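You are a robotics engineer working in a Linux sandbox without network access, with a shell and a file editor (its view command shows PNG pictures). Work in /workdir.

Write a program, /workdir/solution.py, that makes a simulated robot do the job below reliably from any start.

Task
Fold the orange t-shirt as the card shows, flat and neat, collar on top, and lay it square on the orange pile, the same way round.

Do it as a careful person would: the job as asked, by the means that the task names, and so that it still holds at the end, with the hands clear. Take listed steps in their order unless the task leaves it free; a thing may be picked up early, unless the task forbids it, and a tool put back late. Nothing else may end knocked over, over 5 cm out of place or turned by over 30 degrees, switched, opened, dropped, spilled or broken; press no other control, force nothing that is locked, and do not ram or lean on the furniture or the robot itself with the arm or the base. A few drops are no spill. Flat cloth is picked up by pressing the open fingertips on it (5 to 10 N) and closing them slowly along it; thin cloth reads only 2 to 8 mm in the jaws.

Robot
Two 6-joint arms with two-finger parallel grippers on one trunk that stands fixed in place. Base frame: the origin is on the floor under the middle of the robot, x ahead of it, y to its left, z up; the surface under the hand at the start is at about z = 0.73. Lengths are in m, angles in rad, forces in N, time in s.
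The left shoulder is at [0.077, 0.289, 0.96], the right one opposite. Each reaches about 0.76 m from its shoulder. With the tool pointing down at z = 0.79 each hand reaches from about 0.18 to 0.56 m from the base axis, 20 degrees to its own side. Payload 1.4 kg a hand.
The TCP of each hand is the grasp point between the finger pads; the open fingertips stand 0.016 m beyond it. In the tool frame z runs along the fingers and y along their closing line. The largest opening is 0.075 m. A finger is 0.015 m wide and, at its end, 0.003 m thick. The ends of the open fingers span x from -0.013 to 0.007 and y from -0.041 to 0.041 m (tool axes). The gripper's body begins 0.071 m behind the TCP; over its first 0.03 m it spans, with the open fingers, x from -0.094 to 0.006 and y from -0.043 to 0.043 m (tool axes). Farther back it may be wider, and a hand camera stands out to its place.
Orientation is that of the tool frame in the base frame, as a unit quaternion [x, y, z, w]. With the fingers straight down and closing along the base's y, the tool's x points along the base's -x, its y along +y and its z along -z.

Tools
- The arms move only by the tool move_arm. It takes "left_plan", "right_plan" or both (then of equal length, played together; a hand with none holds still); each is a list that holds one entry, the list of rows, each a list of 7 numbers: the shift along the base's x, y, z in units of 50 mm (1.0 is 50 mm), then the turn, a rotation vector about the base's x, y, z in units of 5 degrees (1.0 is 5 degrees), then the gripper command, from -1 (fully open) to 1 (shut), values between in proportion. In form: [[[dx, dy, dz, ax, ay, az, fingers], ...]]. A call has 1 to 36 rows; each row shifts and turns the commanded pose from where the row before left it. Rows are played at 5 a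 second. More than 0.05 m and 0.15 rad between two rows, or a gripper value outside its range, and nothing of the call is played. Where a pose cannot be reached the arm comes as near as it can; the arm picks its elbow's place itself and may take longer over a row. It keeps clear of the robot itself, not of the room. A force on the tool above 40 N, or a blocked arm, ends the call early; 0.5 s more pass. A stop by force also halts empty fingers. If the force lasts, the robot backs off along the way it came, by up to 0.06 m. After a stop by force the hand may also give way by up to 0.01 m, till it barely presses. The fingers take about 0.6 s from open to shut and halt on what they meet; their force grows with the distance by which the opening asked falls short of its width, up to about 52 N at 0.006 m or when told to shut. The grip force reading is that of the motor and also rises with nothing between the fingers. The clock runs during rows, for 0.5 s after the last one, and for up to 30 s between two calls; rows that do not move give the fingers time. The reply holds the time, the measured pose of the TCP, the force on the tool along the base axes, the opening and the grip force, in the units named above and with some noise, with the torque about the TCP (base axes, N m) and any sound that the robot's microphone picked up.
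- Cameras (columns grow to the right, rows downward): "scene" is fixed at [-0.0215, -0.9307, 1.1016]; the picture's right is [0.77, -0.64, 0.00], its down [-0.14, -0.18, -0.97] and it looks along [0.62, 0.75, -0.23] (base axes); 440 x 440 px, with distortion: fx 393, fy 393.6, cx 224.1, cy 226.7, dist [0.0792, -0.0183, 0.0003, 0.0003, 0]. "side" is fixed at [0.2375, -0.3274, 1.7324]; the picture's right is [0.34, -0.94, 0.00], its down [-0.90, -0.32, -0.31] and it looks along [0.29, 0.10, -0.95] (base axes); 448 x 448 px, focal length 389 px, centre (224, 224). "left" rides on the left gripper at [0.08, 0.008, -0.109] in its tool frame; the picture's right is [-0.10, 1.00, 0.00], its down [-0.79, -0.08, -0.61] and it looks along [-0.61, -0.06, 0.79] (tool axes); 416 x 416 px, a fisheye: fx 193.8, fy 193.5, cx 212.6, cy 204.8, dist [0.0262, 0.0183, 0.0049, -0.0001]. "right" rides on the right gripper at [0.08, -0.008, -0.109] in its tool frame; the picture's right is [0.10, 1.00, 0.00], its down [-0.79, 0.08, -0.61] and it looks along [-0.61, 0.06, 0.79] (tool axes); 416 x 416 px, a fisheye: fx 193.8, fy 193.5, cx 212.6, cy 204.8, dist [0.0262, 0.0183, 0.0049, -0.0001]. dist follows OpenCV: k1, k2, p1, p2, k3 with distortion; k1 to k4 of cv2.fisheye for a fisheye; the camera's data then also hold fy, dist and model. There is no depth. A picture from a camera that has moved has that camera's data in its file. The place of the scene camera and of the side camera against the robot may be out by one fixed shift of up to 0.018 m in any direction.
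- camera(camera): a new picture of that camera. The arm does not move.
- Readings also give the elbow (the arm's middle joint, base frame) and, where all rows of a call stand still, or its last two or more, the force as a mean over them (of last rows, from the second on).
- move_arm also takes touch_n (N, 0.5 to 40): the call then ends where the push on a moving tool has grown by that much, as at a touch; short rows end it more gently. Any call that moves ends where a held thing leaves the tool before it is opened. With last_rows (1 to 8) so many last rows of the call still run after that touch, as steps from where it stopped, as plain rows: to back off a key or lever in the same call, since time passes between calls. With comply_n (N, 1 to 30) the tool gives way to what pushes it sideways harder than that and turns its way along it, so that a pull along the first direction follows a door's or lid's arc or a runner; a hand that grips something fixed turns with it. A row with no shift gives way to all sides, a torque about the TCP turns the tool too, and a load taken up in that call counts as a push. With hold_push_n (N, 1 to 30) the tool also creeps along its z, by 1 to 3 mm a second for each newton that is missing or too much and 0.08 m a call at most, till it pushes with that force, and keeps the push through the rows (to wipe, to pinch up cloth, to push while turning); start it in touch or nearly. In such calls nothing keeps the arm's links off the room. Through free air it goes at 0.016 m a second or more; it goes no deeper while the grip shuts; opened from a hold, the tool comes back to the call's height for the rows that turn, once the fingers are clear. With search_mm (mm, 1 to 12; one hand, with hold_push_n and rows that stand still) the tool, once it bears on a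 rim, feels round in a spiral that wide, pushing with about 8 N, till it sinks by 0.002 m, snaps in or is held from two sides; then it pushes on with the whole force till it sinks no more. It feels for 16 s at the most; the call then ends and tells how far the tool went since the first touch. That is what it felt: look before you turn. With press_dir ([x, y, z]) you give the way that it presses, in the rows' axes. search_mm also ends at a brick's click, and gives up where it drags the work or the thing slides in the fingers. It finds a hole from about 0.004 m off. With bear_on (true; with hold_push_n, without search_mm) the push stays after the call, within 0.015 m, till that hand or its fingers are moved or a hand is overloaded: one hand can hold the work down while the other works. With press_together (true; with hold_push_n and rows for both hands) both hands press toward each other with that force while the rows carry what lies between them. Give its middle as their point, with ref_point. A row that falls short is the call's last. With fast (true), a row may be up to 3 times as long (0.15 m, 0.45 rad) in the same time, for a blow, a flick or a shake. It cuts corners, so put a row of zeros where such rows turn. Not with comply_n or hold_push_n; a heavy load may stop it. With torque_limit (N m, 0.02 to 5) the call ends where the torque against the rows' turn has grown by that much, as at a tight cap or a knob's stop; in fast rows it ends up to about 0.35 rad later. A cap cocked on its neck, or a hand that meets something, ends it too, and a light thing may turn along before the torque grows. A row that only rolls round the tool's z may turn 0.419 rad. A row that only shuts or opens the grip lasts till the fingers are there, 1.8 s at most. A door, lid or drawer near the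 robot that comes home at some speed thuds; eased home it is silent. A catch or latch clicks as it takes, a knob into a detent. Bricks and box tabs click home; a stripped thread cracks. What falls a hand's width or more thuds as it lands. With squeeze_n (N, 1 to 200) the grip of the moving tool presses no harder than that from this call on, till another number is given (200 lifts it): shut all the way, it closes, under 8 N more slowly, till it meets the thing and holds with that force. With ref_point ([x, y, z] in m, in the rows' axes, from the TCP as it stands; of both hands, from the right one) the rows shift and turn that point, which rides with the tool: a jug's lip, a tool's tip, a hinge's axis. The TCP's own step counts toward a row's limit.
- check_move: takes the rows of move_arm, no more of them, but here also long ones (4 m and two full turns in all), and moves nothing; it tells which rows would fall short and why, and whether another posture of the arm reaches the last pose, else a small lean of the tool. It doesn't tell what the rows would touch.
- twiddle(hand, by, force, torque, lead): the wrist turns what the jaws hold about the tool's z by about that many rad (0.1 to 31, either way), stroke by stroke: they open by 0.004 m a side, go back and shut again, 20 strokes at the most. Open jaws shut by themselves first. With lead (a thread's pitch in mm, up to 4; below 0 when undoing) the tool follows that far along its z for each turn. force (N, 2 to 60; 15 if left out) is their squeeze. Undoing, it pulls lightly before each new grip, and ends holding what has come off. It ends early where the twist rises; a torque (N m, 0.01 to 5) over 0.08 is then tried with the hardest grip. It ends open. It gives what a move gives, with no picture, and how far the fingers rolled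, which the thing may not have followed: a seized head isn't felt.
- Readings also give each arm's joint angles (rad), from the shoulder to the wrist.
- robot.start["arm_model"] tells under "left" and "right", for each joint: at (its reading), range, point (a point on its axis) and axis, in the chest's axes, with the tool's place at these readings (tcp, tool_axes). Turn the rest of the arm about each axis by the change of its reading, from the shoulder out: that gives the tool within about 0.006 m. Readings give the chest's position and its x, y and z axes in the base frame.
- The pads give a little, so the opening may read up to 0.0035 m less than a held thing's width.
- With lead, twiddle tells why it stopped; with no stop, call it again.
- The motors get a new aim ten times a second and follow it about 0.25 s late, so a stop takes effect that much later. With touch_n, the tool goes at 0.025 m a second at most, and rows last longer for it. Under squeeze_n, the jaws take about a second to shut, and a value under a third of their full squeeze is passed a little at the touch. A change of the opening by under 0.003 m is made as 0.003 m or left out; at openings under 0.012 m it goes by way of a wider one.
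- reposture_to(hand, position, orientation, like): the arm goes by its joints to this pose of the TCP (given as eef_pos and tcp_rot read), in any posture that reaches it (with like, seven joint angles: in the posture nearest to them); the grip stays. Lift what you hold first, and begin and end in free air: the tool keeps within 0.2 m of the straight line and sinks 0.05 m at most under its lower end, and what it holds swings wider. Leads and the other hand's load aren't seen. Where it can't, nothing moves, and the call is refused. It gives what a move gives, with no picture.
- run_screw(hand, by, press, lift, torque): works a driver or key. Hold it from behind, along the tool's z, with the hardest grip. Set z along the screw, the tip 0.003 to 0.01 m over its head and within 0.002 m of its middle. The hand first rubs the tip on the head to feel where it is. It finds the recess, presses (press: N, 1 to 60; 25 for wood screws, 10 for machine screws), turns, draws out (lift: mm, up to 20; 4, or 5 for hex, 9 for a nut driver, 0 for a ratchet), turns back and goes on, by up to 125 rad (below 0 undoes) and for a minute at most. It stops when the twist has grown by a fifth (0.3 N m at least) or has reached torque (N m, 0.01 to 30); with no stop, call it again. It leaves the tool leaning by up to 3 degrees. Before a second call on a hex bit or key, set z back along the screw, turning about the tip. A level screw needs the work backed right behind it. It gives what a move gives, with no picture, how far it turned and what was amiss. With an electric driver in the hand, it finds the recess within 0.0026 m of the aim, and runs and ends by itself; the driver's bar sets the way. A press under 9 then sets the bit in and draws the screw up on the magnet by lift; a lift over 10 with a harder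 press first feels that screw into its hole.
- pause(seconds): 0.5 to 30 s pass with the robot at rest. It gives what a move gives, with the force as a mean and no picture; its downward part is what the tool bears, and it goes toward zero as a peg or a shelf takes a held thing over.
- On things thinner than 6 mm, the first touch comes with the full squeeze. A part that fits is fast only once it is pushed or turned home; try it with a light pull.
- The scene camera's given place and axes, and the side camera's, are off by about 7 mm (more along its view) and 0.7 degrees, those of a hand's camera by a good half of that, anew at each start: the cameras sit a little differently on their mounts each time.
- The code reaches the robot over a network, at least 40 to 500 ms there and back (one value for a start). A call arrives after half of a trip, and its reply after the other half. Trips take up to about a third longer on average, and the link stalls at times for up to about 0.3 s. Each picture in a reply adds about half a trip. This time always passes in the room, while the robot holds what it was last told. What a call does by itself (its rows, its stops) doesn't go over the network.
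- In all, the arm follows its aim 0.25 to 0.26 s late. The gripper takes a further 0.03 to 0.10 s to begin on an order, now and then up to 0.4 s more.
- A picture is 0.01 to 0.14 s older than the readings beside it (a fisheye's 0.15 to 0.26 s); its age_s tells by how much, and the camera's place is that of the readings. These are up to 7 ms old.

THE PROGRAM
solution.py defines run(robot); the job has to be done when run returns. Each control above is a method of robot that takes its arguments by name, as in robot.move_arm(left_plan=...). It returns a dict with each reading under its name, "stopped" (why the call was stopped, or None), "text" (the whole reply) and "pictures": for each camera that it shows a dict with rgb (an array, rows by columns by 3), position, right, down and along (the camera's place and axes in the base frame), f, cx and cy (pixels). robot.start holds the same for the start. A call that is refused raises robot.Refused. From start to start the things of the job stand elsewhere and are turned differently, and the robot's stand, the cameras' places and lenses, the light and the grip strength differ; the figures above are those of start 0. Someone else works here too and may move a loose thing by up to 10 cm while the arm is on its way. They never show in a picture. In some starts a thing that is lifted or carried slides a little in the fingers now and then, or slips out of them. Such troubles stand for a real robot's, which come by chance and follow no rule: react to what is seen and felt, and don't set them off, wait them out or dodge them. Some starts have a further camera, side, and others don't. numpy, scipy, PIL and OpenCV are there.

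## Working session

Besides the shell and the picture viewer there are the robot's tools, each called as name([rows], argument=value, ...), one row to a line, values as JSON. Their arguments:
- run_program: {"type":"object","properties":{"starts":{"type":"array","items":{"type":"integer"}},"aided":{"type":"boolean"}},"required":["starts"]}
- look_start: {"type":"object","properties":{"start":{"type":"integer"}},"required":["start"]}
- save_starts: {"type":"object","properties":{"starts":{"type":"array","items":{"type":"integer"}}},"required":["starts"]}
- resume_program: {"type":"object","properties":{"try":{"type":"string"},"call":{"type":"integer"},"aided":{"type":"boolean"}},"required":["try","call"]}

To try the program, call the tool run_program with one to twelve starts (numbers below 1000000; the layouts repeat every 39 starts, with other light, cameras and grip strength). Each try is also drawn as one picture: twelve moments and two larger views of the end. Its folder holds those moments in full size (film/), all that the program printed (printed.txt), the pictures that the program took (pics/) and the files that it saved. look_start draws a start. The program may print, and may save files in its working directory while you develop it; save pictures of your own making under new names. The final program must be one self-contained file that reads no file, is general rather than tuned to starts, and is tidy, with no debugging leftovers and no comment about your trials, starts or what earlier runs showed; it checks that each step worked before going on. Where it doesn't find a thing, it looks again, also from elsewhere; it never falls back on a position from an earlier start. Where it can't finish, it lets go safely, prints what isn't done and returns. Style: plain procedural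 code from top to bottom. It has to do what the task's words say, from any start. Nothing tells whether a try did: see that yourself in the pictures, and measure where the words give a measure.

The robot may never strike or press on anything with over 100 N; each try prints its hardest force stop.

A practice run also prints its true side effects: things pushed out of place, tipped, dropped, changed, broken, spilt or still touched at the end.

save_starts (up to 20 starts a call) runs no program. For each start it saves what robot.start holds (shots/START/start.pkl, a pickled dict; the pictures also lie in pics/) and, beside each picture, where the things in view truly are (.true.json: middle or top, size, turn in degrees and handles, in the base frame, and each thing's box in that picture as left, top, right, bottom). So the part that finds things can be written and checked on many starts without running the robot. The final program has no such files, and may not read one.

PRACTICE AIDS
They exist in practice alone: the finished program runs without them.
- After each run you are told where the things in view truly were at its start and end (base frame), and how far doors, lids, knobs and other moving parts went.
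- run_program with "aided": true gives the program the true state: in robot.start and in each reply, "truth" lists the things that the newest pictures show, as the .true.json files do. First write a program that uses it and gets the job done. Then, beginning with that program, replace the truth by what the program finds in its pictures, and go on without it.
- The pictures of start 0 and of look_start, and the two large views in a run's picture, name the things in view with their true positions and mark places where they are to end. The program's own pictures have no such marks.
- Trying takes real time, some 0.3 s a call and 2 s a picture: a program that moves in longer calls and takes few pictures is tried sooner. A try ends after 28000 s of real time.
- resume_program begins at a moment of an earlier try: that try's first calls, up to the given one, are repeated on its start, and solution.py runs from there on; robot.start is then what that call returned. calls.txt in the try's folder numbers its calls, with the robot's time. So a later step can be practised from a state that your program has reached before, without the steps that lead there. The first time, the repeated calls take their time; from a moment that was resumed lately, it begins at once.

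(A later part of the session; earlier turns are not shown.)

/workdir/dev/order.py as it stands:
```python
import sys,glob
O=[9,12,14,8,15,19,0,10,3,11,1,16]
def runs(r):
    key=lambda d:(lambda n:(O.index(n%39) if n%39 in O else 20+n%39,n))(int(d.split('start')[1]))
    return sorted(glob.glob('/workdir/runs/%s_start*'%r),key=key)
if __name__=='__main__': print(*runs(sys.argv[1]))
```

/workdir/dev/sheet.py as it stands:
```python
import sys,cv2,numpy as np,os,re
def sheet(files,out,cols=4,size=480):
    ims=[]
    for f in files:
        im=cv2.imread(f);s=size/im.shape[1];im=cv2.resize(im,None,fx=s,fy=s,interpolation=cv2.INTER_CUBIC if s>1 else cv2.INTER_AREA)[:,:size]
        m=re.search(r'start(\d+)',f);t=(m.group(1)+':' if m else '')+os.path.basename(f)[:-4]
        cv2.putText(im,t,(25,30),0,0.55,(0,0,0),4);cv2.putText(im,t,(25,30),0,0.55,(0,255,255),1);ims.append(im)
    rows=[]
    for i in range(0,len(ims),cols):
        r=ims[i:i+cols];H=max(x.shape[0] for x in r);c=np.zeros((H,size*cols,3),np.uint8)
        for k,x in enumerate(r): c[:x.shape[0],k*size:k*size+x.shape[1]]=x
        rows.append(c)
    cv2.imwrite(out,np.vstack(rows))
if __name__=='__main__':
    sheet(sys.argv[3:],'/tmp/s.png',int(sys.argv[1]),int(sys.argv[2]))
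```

run_program(starts=[126,129,131,125,132,136,117,127,120,128,118,133], aided=true)

```text
start 126: the program ran to its end; ended at 304 s after 176 calls; force stops 1, the hardest at 40 N; side effects: none; picture: runs/023_start126/film.png
truly, at the start (base frame, m): orange t-shirt middle [0.434, 0.0, 0.732], its own corners (two of the hem, then the upper outer ends) [[0.174, 0.182, 0.732], [0.174, -0.182, 0.733], [0.561, -0.275, 0.733], [0.561, 0.274, 0.733]], the middle of its top edge [0.658, 0.0, 0.732], 100% lying open; folded orange t-shirt middle [0.391, -0.419, 0.761], turned -77.0 degrees; folded orange t-shirt middle [0.391, -0.409, 0.74], turned -80.0 degrees; small brown beer bottle middle [0.38, 0.553, 0.8], turned -10.0 degrees; small green beer bottle middle [0.467, 0.553, 0.8], turned 60.0 degrees
truly, at the end (base frame, m): orange t-shirt middle [0.392, -0.385, 0.782], its own corners (two of the hem, then the upper outer ends) [[0.487, -0.373, 0.774], [0.332, -0.294, 0.732], [0.354, -0.412, 0.772], [0.4, -0.378, 0.772]], the middle of its top edge [0.524, -0.421, 0.75], 27% lying open; folded orange t-shirt middle [0.391, -0.419, 0.761], turned -77.0 degrees; folded orange t-shirt middle [0.391, -0.409, 0.74], turned -80.0 degrees; folding card middle [0.728, -0.427, 0.863], turned -90.0 degrees; small brown beer bottle middle [0.38, 0.553, 0.8], turned -10.0 degrees; small green beer bottle middle [0.467, 0.553, 0.8], turned 60.0 degrees

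start 129: the program ran to its end; ended at 334 s after 198 calls; force stops 1, the hardest at 67 N; side effects: none; picture: runs/023_start129/film.png
truly, at the start (base frame, m): orange t-shirt middle [0.434, 0.0, 0.732], its own corners (two of the hem, then the upper outer ends) [[0.174, 0.182, 0.732], [0.174, -0.182, 0.733], [0.561, -0.275, 0.733], [0.561, 0.274, 0.733]], the middle of its top edge [0.658, 0.0, 0.732], 100% lying open; folded orange t-shirt middle [0.317, -0.372, 0.761], turned -89.0 degrees; folded orange t-shirt middle [0.314, -0.369, 0.74], turned -91.0 degrees
truly, at the end (base frame, m): orange t-shirt middle [0.309, -0.37, 0.782], its own corners (two of the hem, then the upper outer ends) [[0.414, -0.356, 0.782], [0.403, -0.402, 0.786], [0.339, -0.312, 0.785], [0.331, -0.426, 0.781]], the middle of its top edge [0.411, -0.371, 0.804], 26% lying open; folded orange t-shirt middle [0.317, -0.372, 0.761], turned -89.0 degrees; folded orange t-shirt middle [0.314, -0.369, 0.74], turned -91.0 degrees; folding card middle [0.721, -0.423, 0.863], turned -93.0 degrees; small brown beer bottle middle [0.38, 0.553, 0.8], turned -10.0 degrees; small green beer bottle middle [0.467, 0.553, 0.8], turned 60.0 degrees

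start 131: the program ran to its end; ended at 342 s after 176 calls; force stops 0; side effects: none; picture: runs/023_start131/film.png
truly, at the start (base frame, m): orange t-shirt middle [0.434, 0.0, 0.732], its own corners (two of the hem, then the upper outer ends) [[0.174, 0.182, 0.732], [0.174, -0.182, 0.733], [0.561, -0.275, 0.733], [0.561, 0.274, 0.733]], the middle of its top edge [0.658, 0.0, 0.732], 100% lying open; folded orange t-shirt middle [0.33, -0.386, 0.761], turned -75.0 degrees; folded orange t-shirt middle [0.329, -0.377, 0.74], turned -77.0 degrees
truly, at the end (base frame, m): orange t-shirt middle [0.292, -0.353, 0.781], its own corners (two of the hem, then the upper outer ends) [[0.396, -0.316, 0.781], [0.196, -0.233, 0.734], [0.328, -0.327, 0.783], [0.335, -0.351, 0.772]], the middle of its top edge [0.423, -0.373, 0.773], 28% lying open; folded orange t-shirt middle [0.33, -0.386, 0.761], turned -75.0 degrees; folded orange t-shirt middle [0.329, -0.377, 0.74], turned -77.0 degrees; small brown beer bottle middle [0.38, 0.553, 0.8], turned -10.0 degrees; small green beer bottle middle [0.467, 0.553, 0.8], turned 60.0 degrees; folding card middle [0.72, -0.42, 0.863], turned -90.0 degrees

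start 125: the program ran to its end; ended at 355 s after 197 calls; force stops 1, the hardest at 46 N; side effects: none; picture: runs/023_start125/film.png
truly, at the start (base frame, m): orange t-shirt middle [0.484, 0.05, 0.732], its own corners (two of the hem, then the upper outer ends) [[0.224, 0.232, 0.732], [0.224, -0.132, 0.733], [0.611, -0.225, 0.733], [0.611, 0.324, 0.733]], the middle of its top edge [0.708, 0.05, 0.732], 100% lying open; folded orange t-shirt middle [0.394, -0.347, 0.761], turned -75.0 degrees; folded orange t-shirt middle [0.393, -0.338, 0.74], turned -78.0 degrees
truly, at the end (base frame, m): orange t-shirt middle [0.38, -0.349, 0.782], its own corners (two of the hem, then the upper outer ends) [[0.462, -0.289, 0.781], [0.488, -0.36, 0.782], [0.405, -0.285, 0.785], [0.43, -0.392, 0.781]], the middle of its top edge [0.496, -0.317, 0.775], 26% lying open; folded orange t-shirt middle [0.394, -0.347, 0.761], turned -75.0 degrees; folded orange t-shirt middle [0.393, -0.338, 0.74], turned -78.0 degrees; folding card middle [0.784, -0.38, 0.863], turned -90.0 degrees; small brown beer bottle middle [0.43, 0.603, 0.8], turned -10.0 degrees

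start 132: the program ran to its end; ended at 302 s after 175 calls; force stops 0; side effects: none; picture: runs/023_start132/film.png
truly, at the start (base frame, m): orange t-shirt middle [0.434, 0.0, 0.732], its own corners (two of the hem, then the upper outer ends) [[0.174, 0.182, 0.732], [0.174, -0.182, 0.733], [0.561, -0.275, 0.733], [0.561, 0.274, 0.733]], the middle of its top edge [0.658, 0.0, 0.732], 100% lying open; folded orange t-shirt middle [0.317, -0.371, 0.761], turned -85.0 degrees; folded orange t-shirt middle [0.317, -0.365, 0.74], turned -88.0 degrees
truly, at the end (base frame, m): orange t-shirt middle [0.303, -0.372, 0.782], its own corners (two of the hem, then the upper outer ends) [[0.408, -0.315, 0.781], [0.394, -0.4, 0.781], [0.331, -0.31, 0.786], [0.335, -0.419, 0.784]], the middle of its top edge [0.426, -0.359, 0.779], 26% lying open; folded orange t-shirt middle [0.317, -0.371, 0.761], turned -85.0 degrees; folded orange t-shirt middle [0.317, -0.365, 0.74], turned -88.0 degrees; folding card middle [0.734, -0.429, 0.863], turned -93.0 degrees; small brown beer bottle middle [0.38, 0.553, 0.8], turned -10.0 degrees; small green beer bottle middle [0.467, 0.553, 0.8], turned 60.0 degrees

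start 136: the program ran to its end; ended at 208 s after 133 calls; force stops 5, the hardest at 45 N; side effects: none; picture: runs/023_start136/film.png
truly, at the start (base frame, m): orange t-shirt middle [0.434, 0.0, 0.732], its own corners (two of the hem, then the upper outer ends) [[0.174, 0.182, 0.732], [0.174, -0.182, 0.733], [0.561, -0.275, 0.733], [0.561, 0.274, 0.733]], the middle of its top edge [0.658, 0.0, 0.732], 100% lying open; folded orange t-shirt middle [0.347, -0.402, 0.761], turned -91.0 degrees; folded orange t-shirt middle [0.345, -0.399, 0.74], turned -93.0 degrees; small brown beer bottle middle [0.38, 0.553, 0.8], turned -10.0 degrees; small green beer bottle middle [0.467, 0.553, 0.8], turned 60.0 degrees; folding card middle [0.718, -0.424, 0.863], turned -88.0 degrees
truly, at the end (base frame, m): orange t-shirt middle [0.411, -0.045, 0.741], its own corners (two of the hem, then the upper outer ends) [[0.314, 0.002, 0.743], [0.316, -0.062, 0.743], [0.368, 0.017, 0.735], [0.363, -0.086, 0.739]], the middle of its top edge [0.28, -0.03, 0.732], 28% lying open; folded orange t-shirt middle [0.347, -0.402, 0.761], turned -91.0 degrees; folded orange t-shirt middle [0.345, -0.399, 0.74], turned -93.0 degrees
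Stopped, because an arm was stopped: stopped in row 2 (right hand): the force on the tool passed its limit at 42 N (the readings are from after the stop); the commanded pose is now the measured one. Not done: turning it over onto the pile, smoothing it.

start 117: the program ran to its end; ended at 330 s after 160 calls; force stops 0; side effects: none; picture: runs/023_start117/film.png
truly, at the start (base frame, m): orange t-shirt middle [0.484, -0.05, 0.732], its own corners (two of the hem, then the upper outer ends) [[0.224, 0.132, 0.732], [0.224, -0.232, 0.733], [0.611, -0.325, 0.733], [0.611, 0.224, 0.733]], the middle of its top edge [0.708, -0.05, 0.732], 100% lying open; folded orange t-shirt middle [0.345, -0.417, 0.761], turned -88.0 degrees; folded orange t-shirt middle [0.342, -0.413, 0.74], turned -91.0 degrees
truly, at the end (base frame, m): orange t-shirt middle [0.396, -0.045, 0.741], its own corners (two of the hem, then the upper outer ends) [[0.319, 0.028, 0.754], [0.309, -0.042, 0.747], [0.367, 0.026, 0.735], [0.338, -0.082, 0.739]], the middle of its top edge [0.274, 0.002, 0.734], 28% lying open; folded orange t-shirt middle [0.345, -0.417, 0.761], turned -88.0 degrees; folded orange t-shirt middle [0.342, -0.413, 0.74], turned -91.0 degrees; small brown beer bottle middle [0.43, 0.503, 0.8], turned -10.0 degrees; small green beer bottle middle [0.517, 0.503, 0.8], turned 60.0 degrees; small brown beer bottle middle [0.43, 0.589, 0.8], turned -50.0 degrees; caddy floor middle [0.31, 0.585, 0.759], turned -90.0 degrees; small green beer bottle middle [0.517, 0.589, 0.8], turned 20.0 degrees
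Stopped, because the packet's open end was not found. Not done: turning it over onto the pile, smoothing it.

start 127: the program ran to its end; ended at 311 s after 175 calls; force stops 0; side effects: none; picture: runs/023_start127/film.png
truly, at the start (base frame, m): orange t-shirt middle [0.484, -0.1, 0.732], its own corners (two of the hem, then the upper outer ends) [[0.224, 0.082, 0.732], [0.224, -0.282, 0.733], [0.611, -0.375, 0.733], [0.611, 0.174, 0.733]], the middle of its top edge [0.708, -0.1, 0.732], 100% lying open; folded orange t-shirt middle [0.381, -0.475, 0.761], turned -82.0 degrees; folded orange t-shirt middle [0.381, -0.466, 0.74], turned -85.0 degrees; small brown beer bottle middle [0.43, 0.453, 0.8], turned -10.0 degrees
truly, at the end (base frame, m): orange t-shirt middle [0.373, -0.461, 0.782], its own corners (two of the hem, then the upper outer ends) [[0.483, -0.418, 0.783], [0.476, -0.466, 0.779], [0.37, -0.413, 0.785], [0.422, -0.509, 0.781]], the middle of its top edge [0.486, -0.458, 0.79], 25% lying open; folded orange t-shirt middle [0.381, -0.475, 0.761], turned -82.0 degrees; folded orange t-shirt middle [0.381, -0.466, 0.74], turned -85.0 degrees; small brown beer bottle middle [0.43, 0.453, 0.8], turned -10.0 degrees; folding card middle [0.76, -0.518, 0.863], turned -91.0 degrees; small green beer bottle middle [0.517, 0.453, 0.8], turned 60.0 degrees; small green beer bottle middle [0.517, 0.539, 0.8], turned 20.0 degrees

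start 120: the program ran to its end; ended at 241 s after 151 calls; force stops 0; side effects: derby pile was pushed out of place; picture: runs/023_start120/film.png
truly, at the start (base frame, m): orange t-shirt middle [0.484, 0.1, 0.732], its own corners (two of the hem, then the upper outer ends) [[0.224, 0.282, 0.732], [0.224, -0.082, 0.733], [0.611, -0.175, 0.733], [0.611, 0.374, 0.733]], the middle of its top edge [0.708, 0.1, 0.732], 100% lying open; folded orange t-shirt middle [0.372, -0.257, 0.761], turned -95.0 degrees; folded orange t-shirt middle [0.369, -0.258, 0.74], turned -98.0 degrees
truly, at the end (base frame, m): orange t-shirt middle [0.402, 0.047, 0.741], its own corners (two of the hem, then the upper outer ends) [[0.306, 0.097, 0.739], [0.312, 0.03, 0.746], [0.372, 0.115, 0.735], [0.351, 0.0, 0.74]], the middle of its top edge [0.27, 0.075, 0.732], 28% lying open; folded orange t-shirt middle [0.371, -0.313, 0.74], turned -83.0 degrees; folded orange t-shirt middle [0.379, -0.249, 0.761], turned -97.0 degrees
Stopped, because the shirt does not lie in the shape that it should have. Not done: turning it over onto the pile, smoothing it.

start 128: the program ran to its end; ended at 192 s after 104 calls; force stops 0; side effects: none; picture: runs/023_start128/film.png
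truly, at the start (base frame, m): orange t-shirt middle [0.484, 0.1, 0.732], its own corners (two of the hem, then the upper outer ends) [[0.224, 0.282, 0.732], [0.224, -0.082, 0.733], [0.611, -0.175, 0.733], [0.611, 0.374, 0.733]], the middle of its top edge [0.708, 0.1, 0.732], 100% lying open; folded orange t-shirt middle [0.449, -0.318, 0.761], turned -78.0 degrees; folded orange t-shirt middle [0.448, -0.309, 0.74], turned -81.0 degrees
truly, at the end (base frame, m): orange t-shirt middle [0.41, -0.004, 0.74], its own corners (two of the hem, then the upper outer ends) [[0.403, 0.09, 0.742], [0.355, 0.057, 0.748], [0.441, 0.069, 0.735], [0.342, 0.012, 0.739]], the middle of its top edge [0.348, 0.119, 0.732], 30% lying open; folded orange t-shirt middle [0.449, -0.318, 0.761], turned -78.0 degrees; folded orange t-shirt middle [0.448, -0.309, 0.74], turned -81.0 degrees; folding card middle [0.765, -0.323, 0.863], turned -89.0 degrees
Stopped, because an arm was stopped: stopped in row 1 (left hand): the arm was blocked (forearm on the other arm); the commanded pose is now the measured one. Not done: turning its open end toward the robot, turning it over onto the pile, smoothing it.

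start 118: the program ran to its end; ended at 226 s after 129 calls; force stops 0; side effects: none; picture: runs/023_start118/film.png
truly, at the start (base frame, m): orange t-shirt middle [0.434, -0.05, 0.732], its own corners (two of the hem, then the upper outer ends) [[0.174, 0.132, 0.732], [0.174, -0.232, 0.733], [0.561, -0.325, 0.733], [0.561, 0.224, 0.733]], the middle of its top edge [0.658, -0.05, 0.732], 100% lying open; folded orange t-shirt middle [0.351, -0.454, 0.761], turned -69.0 degrees; folded orange t-shirt middle [0.349, -0.448, 0.74], turned -71.0 degrees; small brown beer bottle middle [0.38, 0.503, 0.8], turned -10.0 degrees; small green beer bottle middle [0.467, 0.503, 0.8], turned 60.0 degrees
truly, at the end (base frame, m): orange t-shirt middle [0.406, -0.053, 0.741], its own corners (two of the hem, then the upper outer ends) [[0.456, 0.039, 0.74], [0.368, 0.039, 0.74], [0.464, 0.0, 0.735], [0.356, -0.006, 0.739]], the middle of its top edge [0.401, 0.081, 0.732], 29% lying open; folded orange t-shirt middle [0.351, -0.454, 0.761], turned -69.0 degrees; folded orange t-shirt middle [0.349, -0.448, 0.74], turned -71.0 degrees; folding card middle [0.703, -0.483, 0.863], turned -91.0 degrees
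Stopped, because a hand did not get to the cloth. Not done: turning its open end toward the robot, turning it over onto the pile, smoothing it.

start 133: the program ran to its end; ended at 274 s after 167 calls; force stops 1, the hardest at 70 N; side effects: none; picture: runs/023_start133/film.png
truly, at the start (base frame, m): orange t-shirt middle [0.484, -0.05, 0.732], its own corners (two of the hem, then the upper outer ends) [[0.224, 0.132, 0.732], [0.224, -0.232, 0.733], [0.611, -0.325, 0.733], [0.611, 0.224, 0.733]], the middle of its top edge [0.708, -0.05, 0.732], 100% lying open; folded orange t-shirt middle [0.37, -0.428, 0.761], turned -91.0 degrees; folded orange t-shirt middle [0.367, -0.426, 0.74], turned -93.0 degrees
truly, at the end (base frame, m): orange t-shirt middle [0.378, -0.038, 0.741], its own corners (two of the hem, then the upper outer ends) [[0.304, 0.019, 0.754], [0.29, -0.033, 0.74], [0.341, 0.032, 0.738], [0.328, -0.105, 0.74]], the middle of its top edge [0.251, 0.014, 0.732], 28% lying open; folded orange t-shirt middle [0.37, -0.428, 0.761], turned -91.0 degrees; folded orange t-shirt middle [0.367, -0.426, 0.74], turned -93.0 degrees
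Stopped, because a hand did not get to the cloth. Not done: turning it over onto the pile, smoothing it.
```

```bash
cd /workdir; for d in $(python3 dev/order.py 023); do echo "== $d"; grep -E "^(VAR|STOP|AGAIN|OVERHANG)|SEE (packet|half|round)|PINCH turn_over|AGREE turn_(round|over)" $d/log.txt | cut -c1-190; done
```

```text
== /workdir/runs/023_start126
VAR pleat 0.06 hem 0.768 len 0.241
SEE packet guess [ 0.5953  0.0021 -3.0976] found [ 0.6115 -0.0002 -3.0839]
AGREE turn_round 0.999
SEE half guess [ 0.4041 -0.04   -1.4782] found [ 0.4078 -0.0445 -1.6048]
AGREE turn_round 1.000
SEE round guess [ 0.395  -0.05    0.0009] found [ 0.3983 -0.0532 -0.1599]
AGREE turn_over_onto_pile 0.959
STOP 197.2 stopped in row 2 (right hand): the force on the tool passed its limit at 40 N (the readings are from after the stop); the commanded pose is now the measured one
PINCH turn_over_onto_pile ['0.0073', '0.0044']
OVERHANG 0.0041
== /workdir/runs/023_start129
VAR pleat 0.066 hem 0.768 len 0.241
SEE packet guess [ 0.5972 -0.0043 -3.0882] found [ 0.6109 -0.0061 -3.0234]
AGREE turn_round 0.999
SEE half guess [ 0.4035 -0.0401 -1.4177] found [ 0.4083 -0.0399 -1.5678]
AGREE turn_round 1.000
SEE round guess [ 0.395  -0.0504  0.0379] found [ 0.3977 -0.0535 -0.1277]
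AGREE turn_over_onto_pile 0.990
AGAIN turn_over_onto_pile the fingers did not get hold of the cloth
SEE round guess [ 0.3977 -0.0535 -0.1277] found [ 0.4062 -0.0413  0.0803]
STOP 225.6 stopped in row 5 (left hand): the force on the tool passed its limit at 67 N (the readings are from after the stop); the commanded pose is now the measured one
AGREE turn_over_onto_pile 1.000
PINCH turn_over_onto_pile ['0.0077', '0.0084']
OVERHANG 0.0185
== /workdir/runs/023_start131
VAR pleat 0.06 hem 0.757 len 0.241
SEE packet guess [ 0.5947 -0.0037 -3.0444] found [ 0.6087 -0.0039 -3.0435]
AGREE turn_round 0.993
SEE half guess [ 0.4037 -0.0401 -1.4378] found [ 0.4078 -0.0437 -1.5782]
AGREE turn_round 0.998
SEE round guess [ 0.395  -0.0503  0.0275] found [ 0.3932 -0.0491 -0.1282]
AGREE turn_over_onto_pile 0.994
PINCH turn_over_onto_pile ['0.0043', '0.0047']
OVERHANG 0.0163
== /workdir/runs/023_start125
VAR pleat 0.066 hem 0.757 len 0.241
SEE packet guess [ 0.5943  0.0446 -3.0578] found [ 0.6037  0.0452 -3.0452]
AGREE turn_round 0.999
SEE half guess [ 0.4037 -0.0298 -1.4395] found [ 0.4081 -0.0342 -1.5686]
AGREE turn_round 0.995
SEE round guess [ 0.395  -0.0401  0.0371] found [ 0.3921 -0.047  -0.1352]
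AGREE turn_over_onto_pile 0.989
AGAIN turn_over_onto_pile the fingers did not get hold of the cloth
SEE round guess [ 0.3921 -0.047  -0.1352] found [ 0.3998 -0.0299  0.0376]
STOP 227.5 stopped in row 5 (left hand): the force on the tool passed its limit at 46 N (the readings are from after the stop); the commanded pose is now the measured one
AGREE turn_over_onto_pile 0.991
PINCH turn_over_onto_pile ['0.0075', '0.0080']
OVERHANG 0.0049
== /workdir/runs/023_start132
VAR pleat 0.06 hem 0.768 len 0.237
SEE packet guess [ 0.6045  0.0018 -3.016 ] found [ 0.6182  0.0038 -2.9777]
AGREE turn_round 1.000
SEE half guess [ 0.403  -0.0402 -1.372 ] found [ 0.4132 -0.0452 -1.4578]
AGREE turn_round 1.000
SEE round guess [ 0.3951 -0.0515  0.1479] found [ 0.3957 -0.0568 -0.0011]
AGREE turn_over_onto_pile 0.987
PINCH turn_over_onto_pile ['0.0067', '0.0059']
OVERHANG 0.0038
== /workdir/runs/023_start136
VAR pleat 0.066 hem 0.768 len 0.237
SEE packet guess [ 0.6006  0.0018 -3.0597] found [ 0.6104  0.0047 -3.1301]
AGREE turn_round 1.000
SEE half guess [ 0.4045 -0.04   -1.5244] found [ 0.4124 -0.0507 -1.6621]
AGREE turn_round 0.998
SEE round guess [ 0.395  -0.0494 -0.0564] found [ 0.3918 -0.0547 -0.1893]
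AGREE turn_over_onto_pile 0.952
STOP 196.2 stopped in row 6 (right hand): the force on the tool passed its limit at 45 N (the readings are from after the stop); the commanded pose is now the measured one
STOP 197.5 stopped in row 2 (right hand): the force on the tool passed its limit at 40 N (the readings are from after the stop); the commanded pose is now the measured one
STOP 199.5 stopped in row 4 (right hand): the force on the tool passed its limit at 40 N (the readings are from after the stop); the commanded pose is now the measured one
STOP 201.3 stopped in row 1 (right hand): the force on the tool passed its limit at 43 N (the readings are from after the stop); the commanded pose is now the measured one
STOP 202.6 stopped in row 2 (right hand): the force on the tool passed its limit at 42 N (the readings are from after the stop); the commanded pose is now the measured one
== /workdir/runs/023_start117
VAR pleat 0.06 hem 0.757 len 0.237
SEE packet guess [ 0.6023 -0.0115 -3.0802] found [ 0.6153 -0.0137 -3.1056]
AGREE turn_round 1.000
SEE half guess [ 0.4043 -0.04   -1.4999] found [ 0.4063 -0.047  -1.6881]
AGREE turn_round 0.997
SEE round guess [ 0.395  -0.0492 -0.0824] found [ 0.3951 -0.0512 -0.2711]
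AGREE turn_over_onto_pile 0.974
AGAIN turn_over_onto_pile the fingers did not get hold of the cloth
SEE round guess [ 0.3951 -0.0512 -0.2711] found [ 0.3939 -0.0479 -0.3371]
AGREE turn_over_onto_pile 1.000
AGAIN turn_over_onto_pile a hand did not get to the cloth
SEE round guess [ 0.3939 -0.0479 -0.3371] found [ 0.3861 -0.0509 -0.3268]
== /workdir/runs/023_start127
VAR pleat 0.066 hem 0.757 len 0.237
SEE packet guess [ 0.5988 -0.0107 -3.0512] found [ 0.6104 -0.0169 -2.9911]
AGREE turn_round 1.000
SEE half guess [ 0.4032 -0.0402 -1.3854] found [ 0.4111 -0.0387 -1.5209]
AGREE turn_round 1.000
SEE round guess [ 0.395  -0.0508  0.0848] found [ 0.4033 -0.0534 -0.0276]
AGREE turn_over_onto_pile 0.983
PINCH turn_over_onto_pile ['0.0061', '0.0078']
OVERHANG 0.0170
== /workdir/runs/023_start120
VAR pleat 0.06 hem 0.768 len 0.241
SEE packet guess [ 0.5967  0.0741 -3.058 ] found [ 0.6147  0.0706 -3.0967]
AGREE turn_round 0.998
SEE half guess [ 0.4042  0.0678 -1.491 ] found [ 0.4052  0.0593 -1.6073]
AGREE turn_round 0.997
SEE round guess [ 0.395   0.0579 -0.0016] found [ 0.3945  0.0539 -0.1904]
STOP 203.5 stopped in row 9 (right hand): the arm was blocked; the commanded pose is now the measured one
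AGREE turn_over_onto_pile 0.985
STOP 206.7 stopped in row 6 (right hand): the arm was blocked (forearm on something outside); the commanded pose is now the measured one
AGAIN turn_over_onto_pile a hand did not get to the cloth
SEE round guess [ 0.3945  0.0539 -0.1904] found [ 0.3911  0.0591 -0.1925]
AGREE turn_over_onto_pile 0.833
AGAIN turn_over_onto_pile the shirt was not where it had been seen
== /workdir/runs/023_start128
VAR pleat 0.066 hem 0.768 len 0.241
SEE packet guess [ 0.6021  0.0766 -3.0783] found [ 0.6126  0.0716 -3.0352]
AGREE turn_round 0.999
STOP 185.3 stopped in row 1 (left hand): the arm was blocked (forearm on the other arm); the commanded pose is now the measured one
STOP 187.3 stopped in row 1 (left hand): the arm was blocked (forearm on the other arm); the commanded pose is now the measured one
STOP 188.3 stopped in row 1 (left hand): the arm was blocked (forearm on the other arm); the commanded pose is now the measured one
== /workdir/runs/023_start118
VAR pleat 0.06 hem 0.757 len 0.241
SEE packet guess [ 0.5961 -0.0099 -3.0815] found [ 0.6118 -0.01   -3.0775]
AGREE turn_round 1.000
STOP 194.9 stopped in row 1 (left hand): the arm was blocked (arm near the other arm); the commanded pose is now the measured one
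SEE half guess [ 0.404  -0.04   -1.4718] found [ 0.4054 -0.0435 -1.5827]
AGREE turn_round 0.999
SEE half guess [ 0.4054 -0.0435 -1.5827] found [ 0.4038 -0.0382 -1.5781]
AGREE turn_round 0.992
SEE half guess [ 0.4038 -0.0382 -1.5781] found [ 0.4039 -0.0396 -1.5851]
AGREE turn_round 0.993
== /workdir/runs/023_start133
VAR pleat 0.066 hem 0.757 len 0.241
SEE packet guess [ 0.6048 -0.0093 -3.1048] found [ 0.6135 -0.0105 -3.0519]
AGREE turn_round 0.981
SEE half guess [ 0.4038 -0.0401 -1.4462] found [ 0.4144 -0.0384 -1.6873]
AGREE turn_round 0.997
SEE round guess [ 0.395  -0.0492 -0.0816] found [ 0.3944 -0.0495 -0.2317]
AGREE turn_over_onto_pile 0.972
AGAIN turn_over_onto_pile the fingers did not get hold of the cloth
SEE round guess [ 0.3944 -0.0495 -0.2317] found [ 0.38   -0.0545 -0.2362]
STOP 229.2 stopped in row 5 (left hand): the force on the tool passed its limit at 70 N (the readings are from after the stop); the commanded pose is now the measured one
AGREE turn_over_onto_pile 0.998
AGAIN turn_over_onto_pile the fingers did not get hold of the cloth
SEE round guess [ 0.38   -0.0545 -0.2362] found [ 0.3712 -0.0519 -0.3322]
AGREE turn_over_onto_pile 0.991
AGAIN turn_over_onto_pile a hand did not get to the cloth
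```

```bash
cd /workdir && cat dev/sh.sh; ls runs/023_start133 | head -80; bash dev/sh.sh 023 round round 4 400
```

```text
#!/bin/bash
# sh.sh run name out [cols size]   (ordered by layout order)
cd /workdir; python3 dev/sheet.py ${4:-4} ${5:-450} $(for d in $(python3 dev/order.py $1); do ls $d/v*_$2.jpg 2>/dev/null | tail -1; done); cp /tmp/s.png /tmp/$3.png
calls.txt
film
film.png
hover_fold_hem_up.pkl
hover_fold_second_side.pkl
hover_turn_collar_away.pkl
hover_turn_face_down.pkl
hover_turn_over_onto_pile.pkl
hover_turn_round.pkl
hover_turn_sideways.pkl
log.txt
pics
printed.txt
rec.pkl
set_flat.pkl
set_flipped.pkl
set_half.pkl
set_packet.pkl
set_round.pkl
set_sides.pkl
set_strip.pkl
set_turned.pkl
solution.py
state.pkl
v01_flat.jpg
v02_flat_scene.jpg
v03_turned.jpg
v04_turned_scene.jpg
v05_flipped.jpg
v06_flipped_scene.jpg
v07_sides.jpg
v08_sides_scene.jpg
v09_strip.jpg
v10_strip_scene.jpg
v11_packet.jpg
v12_packet_scene.jpg
v13_half.jpg
v14_half_scene.jpg
v15_round.jpg
v16_round_scene.jpg
v17_round.jpg
v18_round_scene.jpg
v19_round.jpg
v20_round_scene.jpg
```

View /tmp/round.png

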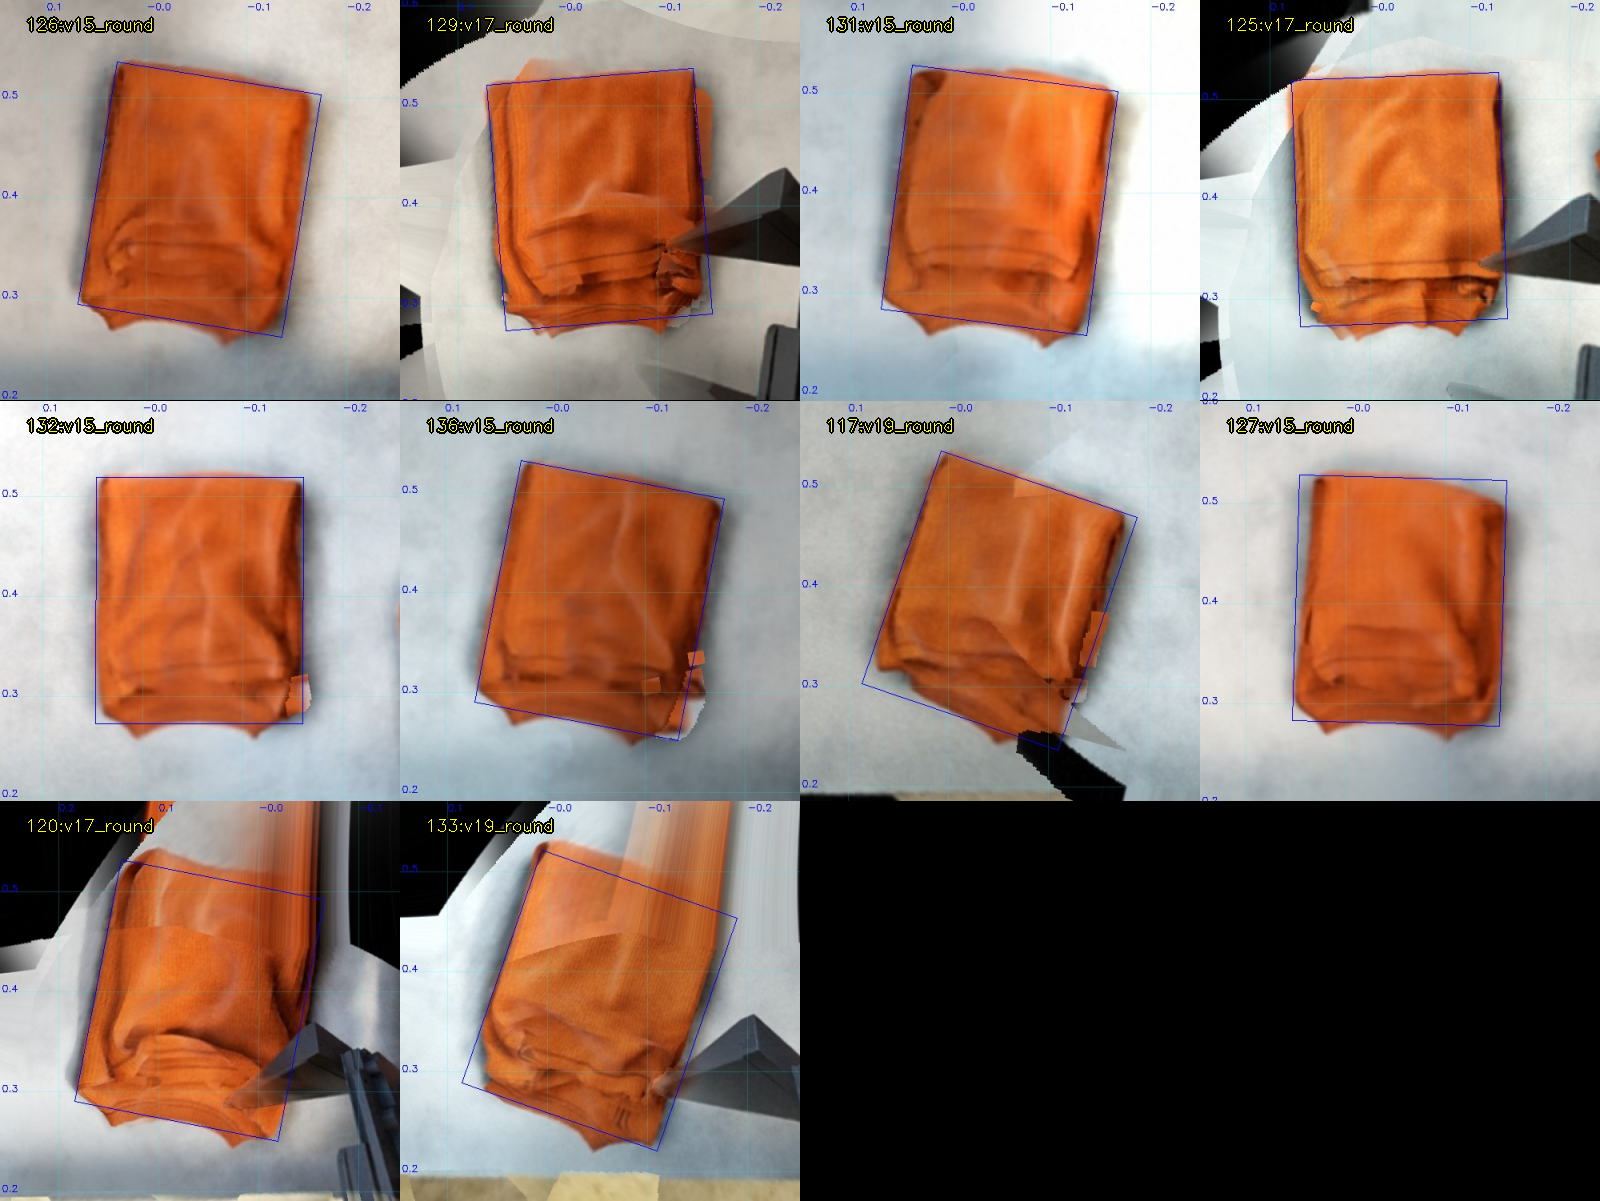

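```bash
cd /workdir && for n in 133 117 136; do echo == $n; awk '/STEP turn_over/{f=1} f' runs/023_start$n/log.txt | grep -v truth | grep -v "   pile" | cut -c1-230 | head -34; done
```

```text
== 133
STEP turn_over_onto_pile
  t=172.5 w=1150 l [0.3924 0.1426 0.9679] err[-3  2 -2] F[-5  1 -3] w0.0751 g0 r [ 0.3915 -0.2433  0.971 ] err[-4 -4  1] F[3 1 1] w0.0751 g0 
  spot [ 0.39   -0.05   -0.2213] cover 0.84
SEE round guess [ 0.395  -0.0492 -0.0816] found [ 0.3944 -0.0495 -0.2317]
  t=174.3 w=1155 l [0.3582 0.2523 0.9493] err[-2  2 -1] F[4 0 1] w0.0751 g0 
  t=178.6 w=1157 r [ 0.4205 -0.4353  0.9835] err[-4  0 -1] F[-6  2 -3] w0.0751 g0 
  t=182.7 w=1160 r [ 0.3624 -0.4958  0.9825] err[-2  0 -3] F[ 4 -3  2] w0.0751 g0 
  spot [ 0.37 -0.44  0.  ] cover 0.64
PILE [ 0.3654 -0.4399 -0.0491]
  t=185.7 w=1164 r [ 0.2654 -0.1081  0.9256] err[-15  -7  -4] F[ 3  0 -1] w0.0751 g0 
  t=188.0 w=1166 l [0.3111 0.0412 0.8133] err[-2  3 -4] F[-1  0  2] w0.0751 g0 r [ 0.2799 -0.1002  0.8167] err[0 1 0] F[-3 -1  2] w0.0751 g0 
AGREE turn_over_onto_pile 0.972
  t=190.1 w=1177 l [0.3112 0.0399 0.748 ] err[-2  1 -2] F[1 0 2] w0.0751 g0 r [ 0.2807 -0.0966  0.766 ] err[ 1  5 16] F[-3 -2 13] w0.0745 g0 
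  t=191.3 w=1186 r [ 0.2801 -0.0963  0.766 ] err[ 0  5 16] F[ 1 -2 16] w0.0742 g0 
  t=193.6 w=1204 l [0.3111 0.0389 0.7345] err[-2  0 -2] F[1 2 9] w0.0718 g0 r [ 0.2866 -0.093   0.767 ] err[ 7  9 30] F[ 0 -5 21] w0.0740 g0 
  t=201.8 w=1296 l [0.3191 0.0315 0.7371] err[ 6 -7  0] F[0 1 8] w0.0089 g23 r [ 0.2861 -0.0975  0.7412] err[6 4 4] F[ 2 -1  9] w0.0000 g46 
  t=204.1 w=1322 l [0.322  0.0291 0.7551] err[ 3 -2  0] F[ 1  1 -3] w0.0084 g21 r [ 0.2864 -0.0972  0.7567] err[ 0  0 -2] F[-3  0  3] w0.0000 g46 
  t=211.3 w=1461 l [0.3252 0.0274 0.7794] err[ 6 -4  2] F[ 0  1 -2] w0.0745 g0 r [ 0.2798 -0.096   0.7859] err[-6  1  5] F[ 2  0 -3] w0.0737 g0 
AGAIN turn_over_onto_pile the fingers did not get hold of the cloth
  t=212.7 w=1470 l [0.3313 0.0369 0.8343] err[ -63 -104 -136] F[-1  0 -2] w0.0745 g0 r [ 0.2841 -0.1064  0.8262] err[-110  133 -144] F[ 3  1 -2] w0.0737 g0  right hand out of reach, approached as far as the arm can: row 4 (row 4: 
  spot [ 0.39   -0.06   -0.3015] cover 0.70
SEE round guess [ 0.3944 -0.0495 -0.2317] found [ 0.38   -0.0545 -0.2362]
  t=215.8 w=1485 l [0.309  0.1411 0.8381] err[ -51 -109 -112] F[ 0  0 -1] w0.0745 g0 
  t=216.6 w=1486 r [ 0.2859 -0.108   0.8264] err[-139  332 -159] F[ 3  1 -2] w0.0737 g0  right hand out of reach, approached as far as the arm can: row 1 (row 1: joint 6 at its end (1 is at the shoulder); short by 0.006 m and 0.14
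  t=224.6 w=1494 r [ 0.3639 -0.5     0.9886] err[-1  0  4] F[-4  3 -3] w0.0737 g0 
  spot [ 0.37   -0.44   -0.0698] cover 0.60
PILE [ 0.3659 -0.4376 -0.0418]
  t=227.5 w=1499 r [ 0.2755 -0.1084  0.929 ] err[-12  -7  -1] F[ 2  0 -1] w0.0737 g0 
STOP 229.2 stopped in row 5 (left hand): the force on the tool passed its limit at 70 N (the readings are from after the stop); the commanded pose is now the measured one
  t=230.8 w=1513 l [0.3178 0.0404 0.8132] err[-4  2 -4] F[ 1  0 -3] w0.0745 g0 r [ 0.2907 -0.0989  0.8248] err[3 3 8] F[-2  0  2] w0.0737 g0 
AGREE turn_over_onto_pile 0.998
  t=232.9 w=1526 l [0.3149 0.0418 0.7507] err[-6  3  1] F[0 1 2] w0.0745 g0 r [ 0.2884 -0.0963  0.7665] err[ 1  5 17] F[-3 -2  8] w0.0732 g0 
  t=234.1 w=1539 l [0.3153 0.0446 0.747 ] err[-6  6 -3] F[-3  0  2] w0.0745 g0 r [ 0.2888 -0.0962  0.7664] err[ 1  5 16] F[-2 -2  8] w0.0732 g0 
  t=236.3 w=1558 l [0.3153 0.0412 0.7348] err[-6  3 -2] F[-1  3  9] w0.0745 g0 r [ 0.2951 -0.0913  0.7669] err[ 7 10 30] F[-2 -2 16] w0.0729 g0 
== 117
STEP turn_over_onto_pile
  t=237.1 w=1322 l [0.392  0.1433 0.9681] err[-3  2 -2] F[-5  1 -2] w0.0751 g0 r [ 0.395  -0.2415  0.973 ] err[ 0 -2  3] F[3 1 2] w0.0748 g0 
  spot [ 0.39   -0.05   -0.2918] cover 0.89
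SEE round guess [ 0.395  -0.0492 -0.0824] found [ 0.3951 -0.0512 -0.2711]
  t=241.4 w=1330 l [0.3585 0.255  0.9465] err[-1  5 -4] F[4 1 1] w0.0751 g0 
  t=245.9 w=1333 r [ 0.4042 -0.4237  0.9843] err[-1 -1 -1] F[-4  2 -3] w0.0748 g0 
  t=251.3 w=1338 r [ 0.3461 -0.483   0.9845] err[1 0 0] F[ 3 -3  2] w0.0748 g0 
  spot [ 0.34 -0.42  0.  ] cover 0.62
PILE [ 0.3439 -0.4238  0.0287]
  t=255.4 w=1344 r [ 0.2772 -0.0973  0.9254] err[-5 -2 -5] F[ 1 -1  1] w0.0748 g0 
  t=258.2 w=1347 l [0.3189 0.045  0.8152] err[-2  1 -2] F[0 1 2] w0.0690 g0 r [ 0.284  -0.0963  0.8157] err[ 2 -1 -1] F[-3  0  2] w0.0673 g0 
AGREE turn_over_onto_pile 0.974
  t=262.4 w=1361 l [0.3196 0.0456 0.7466] err[-1  2 -3] F[0 0 3] w0.0690 g0 r [ 0.2808 -0.0927  0.7681] err[-2  2 18] F[-4 -2  8] w0.0667 g0 
  t=264.1 w=1379 l [0.3194 0.0437 0.7478] err[-2  0 -2] F[ 0 -1 -2] w0.0690 g0 r [ 0.2812 -0.0914  0.7677] err[-1  4 18] F[ 1 -4 11] w0.0667 g0 
  t=266.8 w=1408 l [0.3196 0.0451 0.7358] err[-1  1 -1] F[-2  3 11] w0.0690 g0 r [ 0.281  -0.0884  0.7655] err[-1  7 28] F[-2 -5 20] w0.0661 g0 
  t=270.3 w=1467 l [0.3344 0.0381 0.7381] err[13 -6  1] F[-1  1  7] w0.0081 g30 r [ 0.2843 -0.0933  0.7408] err[2 2 4] F[ 0 -2 10] w0.0000 g37 
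  t=272.9 w=1519 l [0.3349 0.0356 0.7554] err[ 0 -3 -1] F[ 0 -2 -2] w0.0075 g26 r [ 0.2865 -0.0953  0.7569] err[ 2 -2 -2] F[-4  1  1] w0.0000 g37 
  t=276.0 w=1556 l [0.3418 0.0337 0.7824] err[ 7 -4  4] F[-1 -1 -2] w0.0684 g0 r [ 0.2827 -0.0914  0.7834] err[-2  2  3] F[ 4  0 -3] w0.0679 g0 
AGAIN turn_over_onto_pile the fingers did not get hold of the cloth
  t=277.6 w=1567 l [0.3471 0.0408 0.8357] err[ -48  -98 -134] F[-1  0 -3] w0.0684 g0 r [ 0.2887 -0.1049  0.8283] err[-106  136 -142] F[ 3 -1 -2] w0.0679 g0  right hand out of reach, approached as far as the arm can: row 3 (row 3: 
  spot [ 0.39   -0.06   -0.4805] cover 0.79
SEE round guess [ 0.3951 -0.0512 -0.2711] found [ 0.3939 -0.0479 -0.3371]
  t=283.0 w=1584 l [0.314  0.1222 0.8197] err[ -46 -128 -130] F[ 0 -1 -1] w0.0751 g0  left hand out of reach, approached as far as the arm can: row 9 (row 9: joint 6 at its end (1 is at the shoulder); short by 0.037 m and 0.052 ra
  t=284.8 w=1586 r [ 0.2887 -0.1056  0.8285] err[-115  318 -157] F[ 3  1 -2] w0.0748 g0  right hand out of reach, approached as far as the arm can: row 1 (row 1: joint 6 at its end (1 is at the shoulder); short by 0.006 m and 0.14
  t=287.7 w=1590 r [ 0.2905 -0.1038  0.8443] err[ -53  380 -141] F[-4 -1  0] w0.0748 g0  right hand out of reach, approached as far as the arm can: row 5 (row 5: joint 4 at its end (1 is at the shoulder); short by 0.008 m and 0.14
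  spot [ 0.36   -0.39    0.3491] cover 0.26
  t=294.2 w=1598 r [ 0.357  -0.2981  0.9852] err[-3  2  0] F[-1  1 -3] w0.0748 g0 
  t=297.7 w=1603 r [ 0.3955 -0.4513  0.9861] err[-5 -1  1] F[-5  2 -2] w0.0748 g0 
  spot [ 0.34 -0.42  0.  ] cover 0.59
PILE [ 0.3424 -0.4248  0.0117]
  t=300.6 w=1607 r [ 0.3826 -0.4099  0.9755] err[  99 -323   46] F[-6  0 -2] w0.0748 g0  right hand out of reach, approached as far as the arm can: row 3 (row 3: joint 4 at its end (1 is at the shoulder); short by 0.018 m and 0.12
  t=302.2 w=1609 l [0.3145 0.1217 0.8243] err[-17  73   7] F[ 3  1 -2] w0.0751 g0 r [ 0.3814 -0.4063  0.9756] err[  98 -319  159] F[-2  0  0] w0.0748 g0  right hand out of reach, approached as far as the arm can: row 1 (row 1: joi
AGREE turn_over_onto_pile 1.000
  t=305.6 w=1615 l [0.315  0.1232 0.824 ] err[-16  75  74] F[ 0 -1 -2] w0.0751 g0 r [ 0.3799 -0.4003  0.9714] err[  96 -313  221] F[0 0 1] w0.0748 g0  left hand out of reach, approached as far as the arm can: row 1 (row 1: joint 6
== 136
STEP turn_over_onto_pile
  t=178.0 w=1186 l [0.3913 0.144  0.9697] err[-4  3  0] F[-4  2 -2] w0.0749 g0 r [ 0.3921 -0.2403  0.9701] err[-3 -1  0] F[4 1 2] w0.0750 g0 
  spot [ 0.39  -0.05  -0.196] cover 0.90
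SEE round guess [ 0.395  -0.0494 -0.0564] found [ 0.3918 -0.0547 -0.1893]
  t=179.9 w=1191 l [0.3602 0.257  0.948 ] err[ 0  7 -2] F[4 1 0] w0.0749 g0 
  t=183.9 w=1194 r [ 0.3991 -0.4016  0.9823] err[-4  2 -3] F[-6  1 -3] w0.0750 g0 
  t=188.1 w=1197 r [ 0.3406 -0.4633  0.9833] err[-2  0 -2] F[ 4 -2  2] w0.0750 g0 
  spot [ 0.34   -0.41   -0.0698] cover 0.65
PILE [ 0.3419 -0.4075 -0.0338]
  t=190.8 w=1201 r [ 0.2767 -0.1153  0.9289] err[-8 -6 -1] F[ 1 -1  2] w0.0750 g0 
  t=193.2 w=1203 l [0.3088 0.0341 0.8135] err[-3  2 -4] F[0 0 3] w0.0749 g0 r [ 0.282  -0.1101  0.8109] err[-3 -1 -6] F[0 1 2] w0.0750 g0 
AGREE turn_over_onto_pile 0.952
STOP 196.2 stopped in row 6 (right hand): the force on the tool passed its limit at 45 N (the readings are from after the stop); the commanded pose is now the measured one
  t=196.2 w=1220 l [0.3074 0.0345 0.7489] err[-5  3 -1] F[ 1 -1 -3] w0.0749 g0 r [ 0.26   -0.1102  0.7672] err[-25  -1  17] F[-1  0  6] w0.0748 g0 stopped in row 6 (right hand): the force on the tool passed its limit at 45 N (the 
STOP 197.5 stopped in row 2 (right hand): the force on the tool passed its limit at 40 N (the readings are from after the stop); the commanded pose is now the measured one
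  t=197.5 w=1236 l [0.3123 0.0317 0.7514] err[0 0 1] F[0 0 0] w0.0749 g0 r [ 0.2817 -0.1089  0.7599] err[-3  0 10] F[2 0 2] w0.0750 g0 stopped in row 2 (right hand): the force on the tool passed its limit at 40 N (the readings are
STOP 199.5 stopped in row 4 (right hand): the force on the tool passed its limit at 40 N (the readings are from after the stop); the commanded pose is now the measured one
  t=200.5 w=1270 l [0.3068 0.0345 0.7388] err[-5  2  2] F[-3  4 13] w0.0749 g0 r [ 0.2781 -0.1087  0.7502] err[-7  1 13] F[-5 -9 38] w0.0748 g0 
STOP 201.3 stopped in row 1 (right hand): the force on the tool passed its limit at 43 N (the readings are from after the stop); the commanded pose is now the measured one
STOP 202.6 stopped in row 2 (right hand): the force on the tool passed its limit at 42 N (the readings are from after the stop); the commanded pose is now the measured one
  t=202.6 w=1299 l [0.3158 0.0286 0.7405] err[ 4 -3  3] F[0 1 3] w0.0291 g1 r [ 0.2835 -0.1093  0.7493] err[-2  0 12] F[-2 -2 15] w0.0206 g4 stopped in row 2 (right hand): the force on the tool passed its limit at 42 N (the readin
  t=204.0 w=1320 l [0.3196 0.0234 0.7443] err[ 4 -5  4] F[-1 -1  2] w0.0070 g36 r [ 0.3153 -0.1094  0.7509] err[15  0  2] F[-1  1  5] w0.0024 g54 
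  t=207.4 w=1352 l [0.3187 0.0214 0.9204] err[-1 -2  0] F[ 1  0 -2] w0.0750 g0 r [ 0.3177 -0.1105  0.9184] err[ 2 -1 -2] F[-1  1 -1] w0.0748 g0 
```

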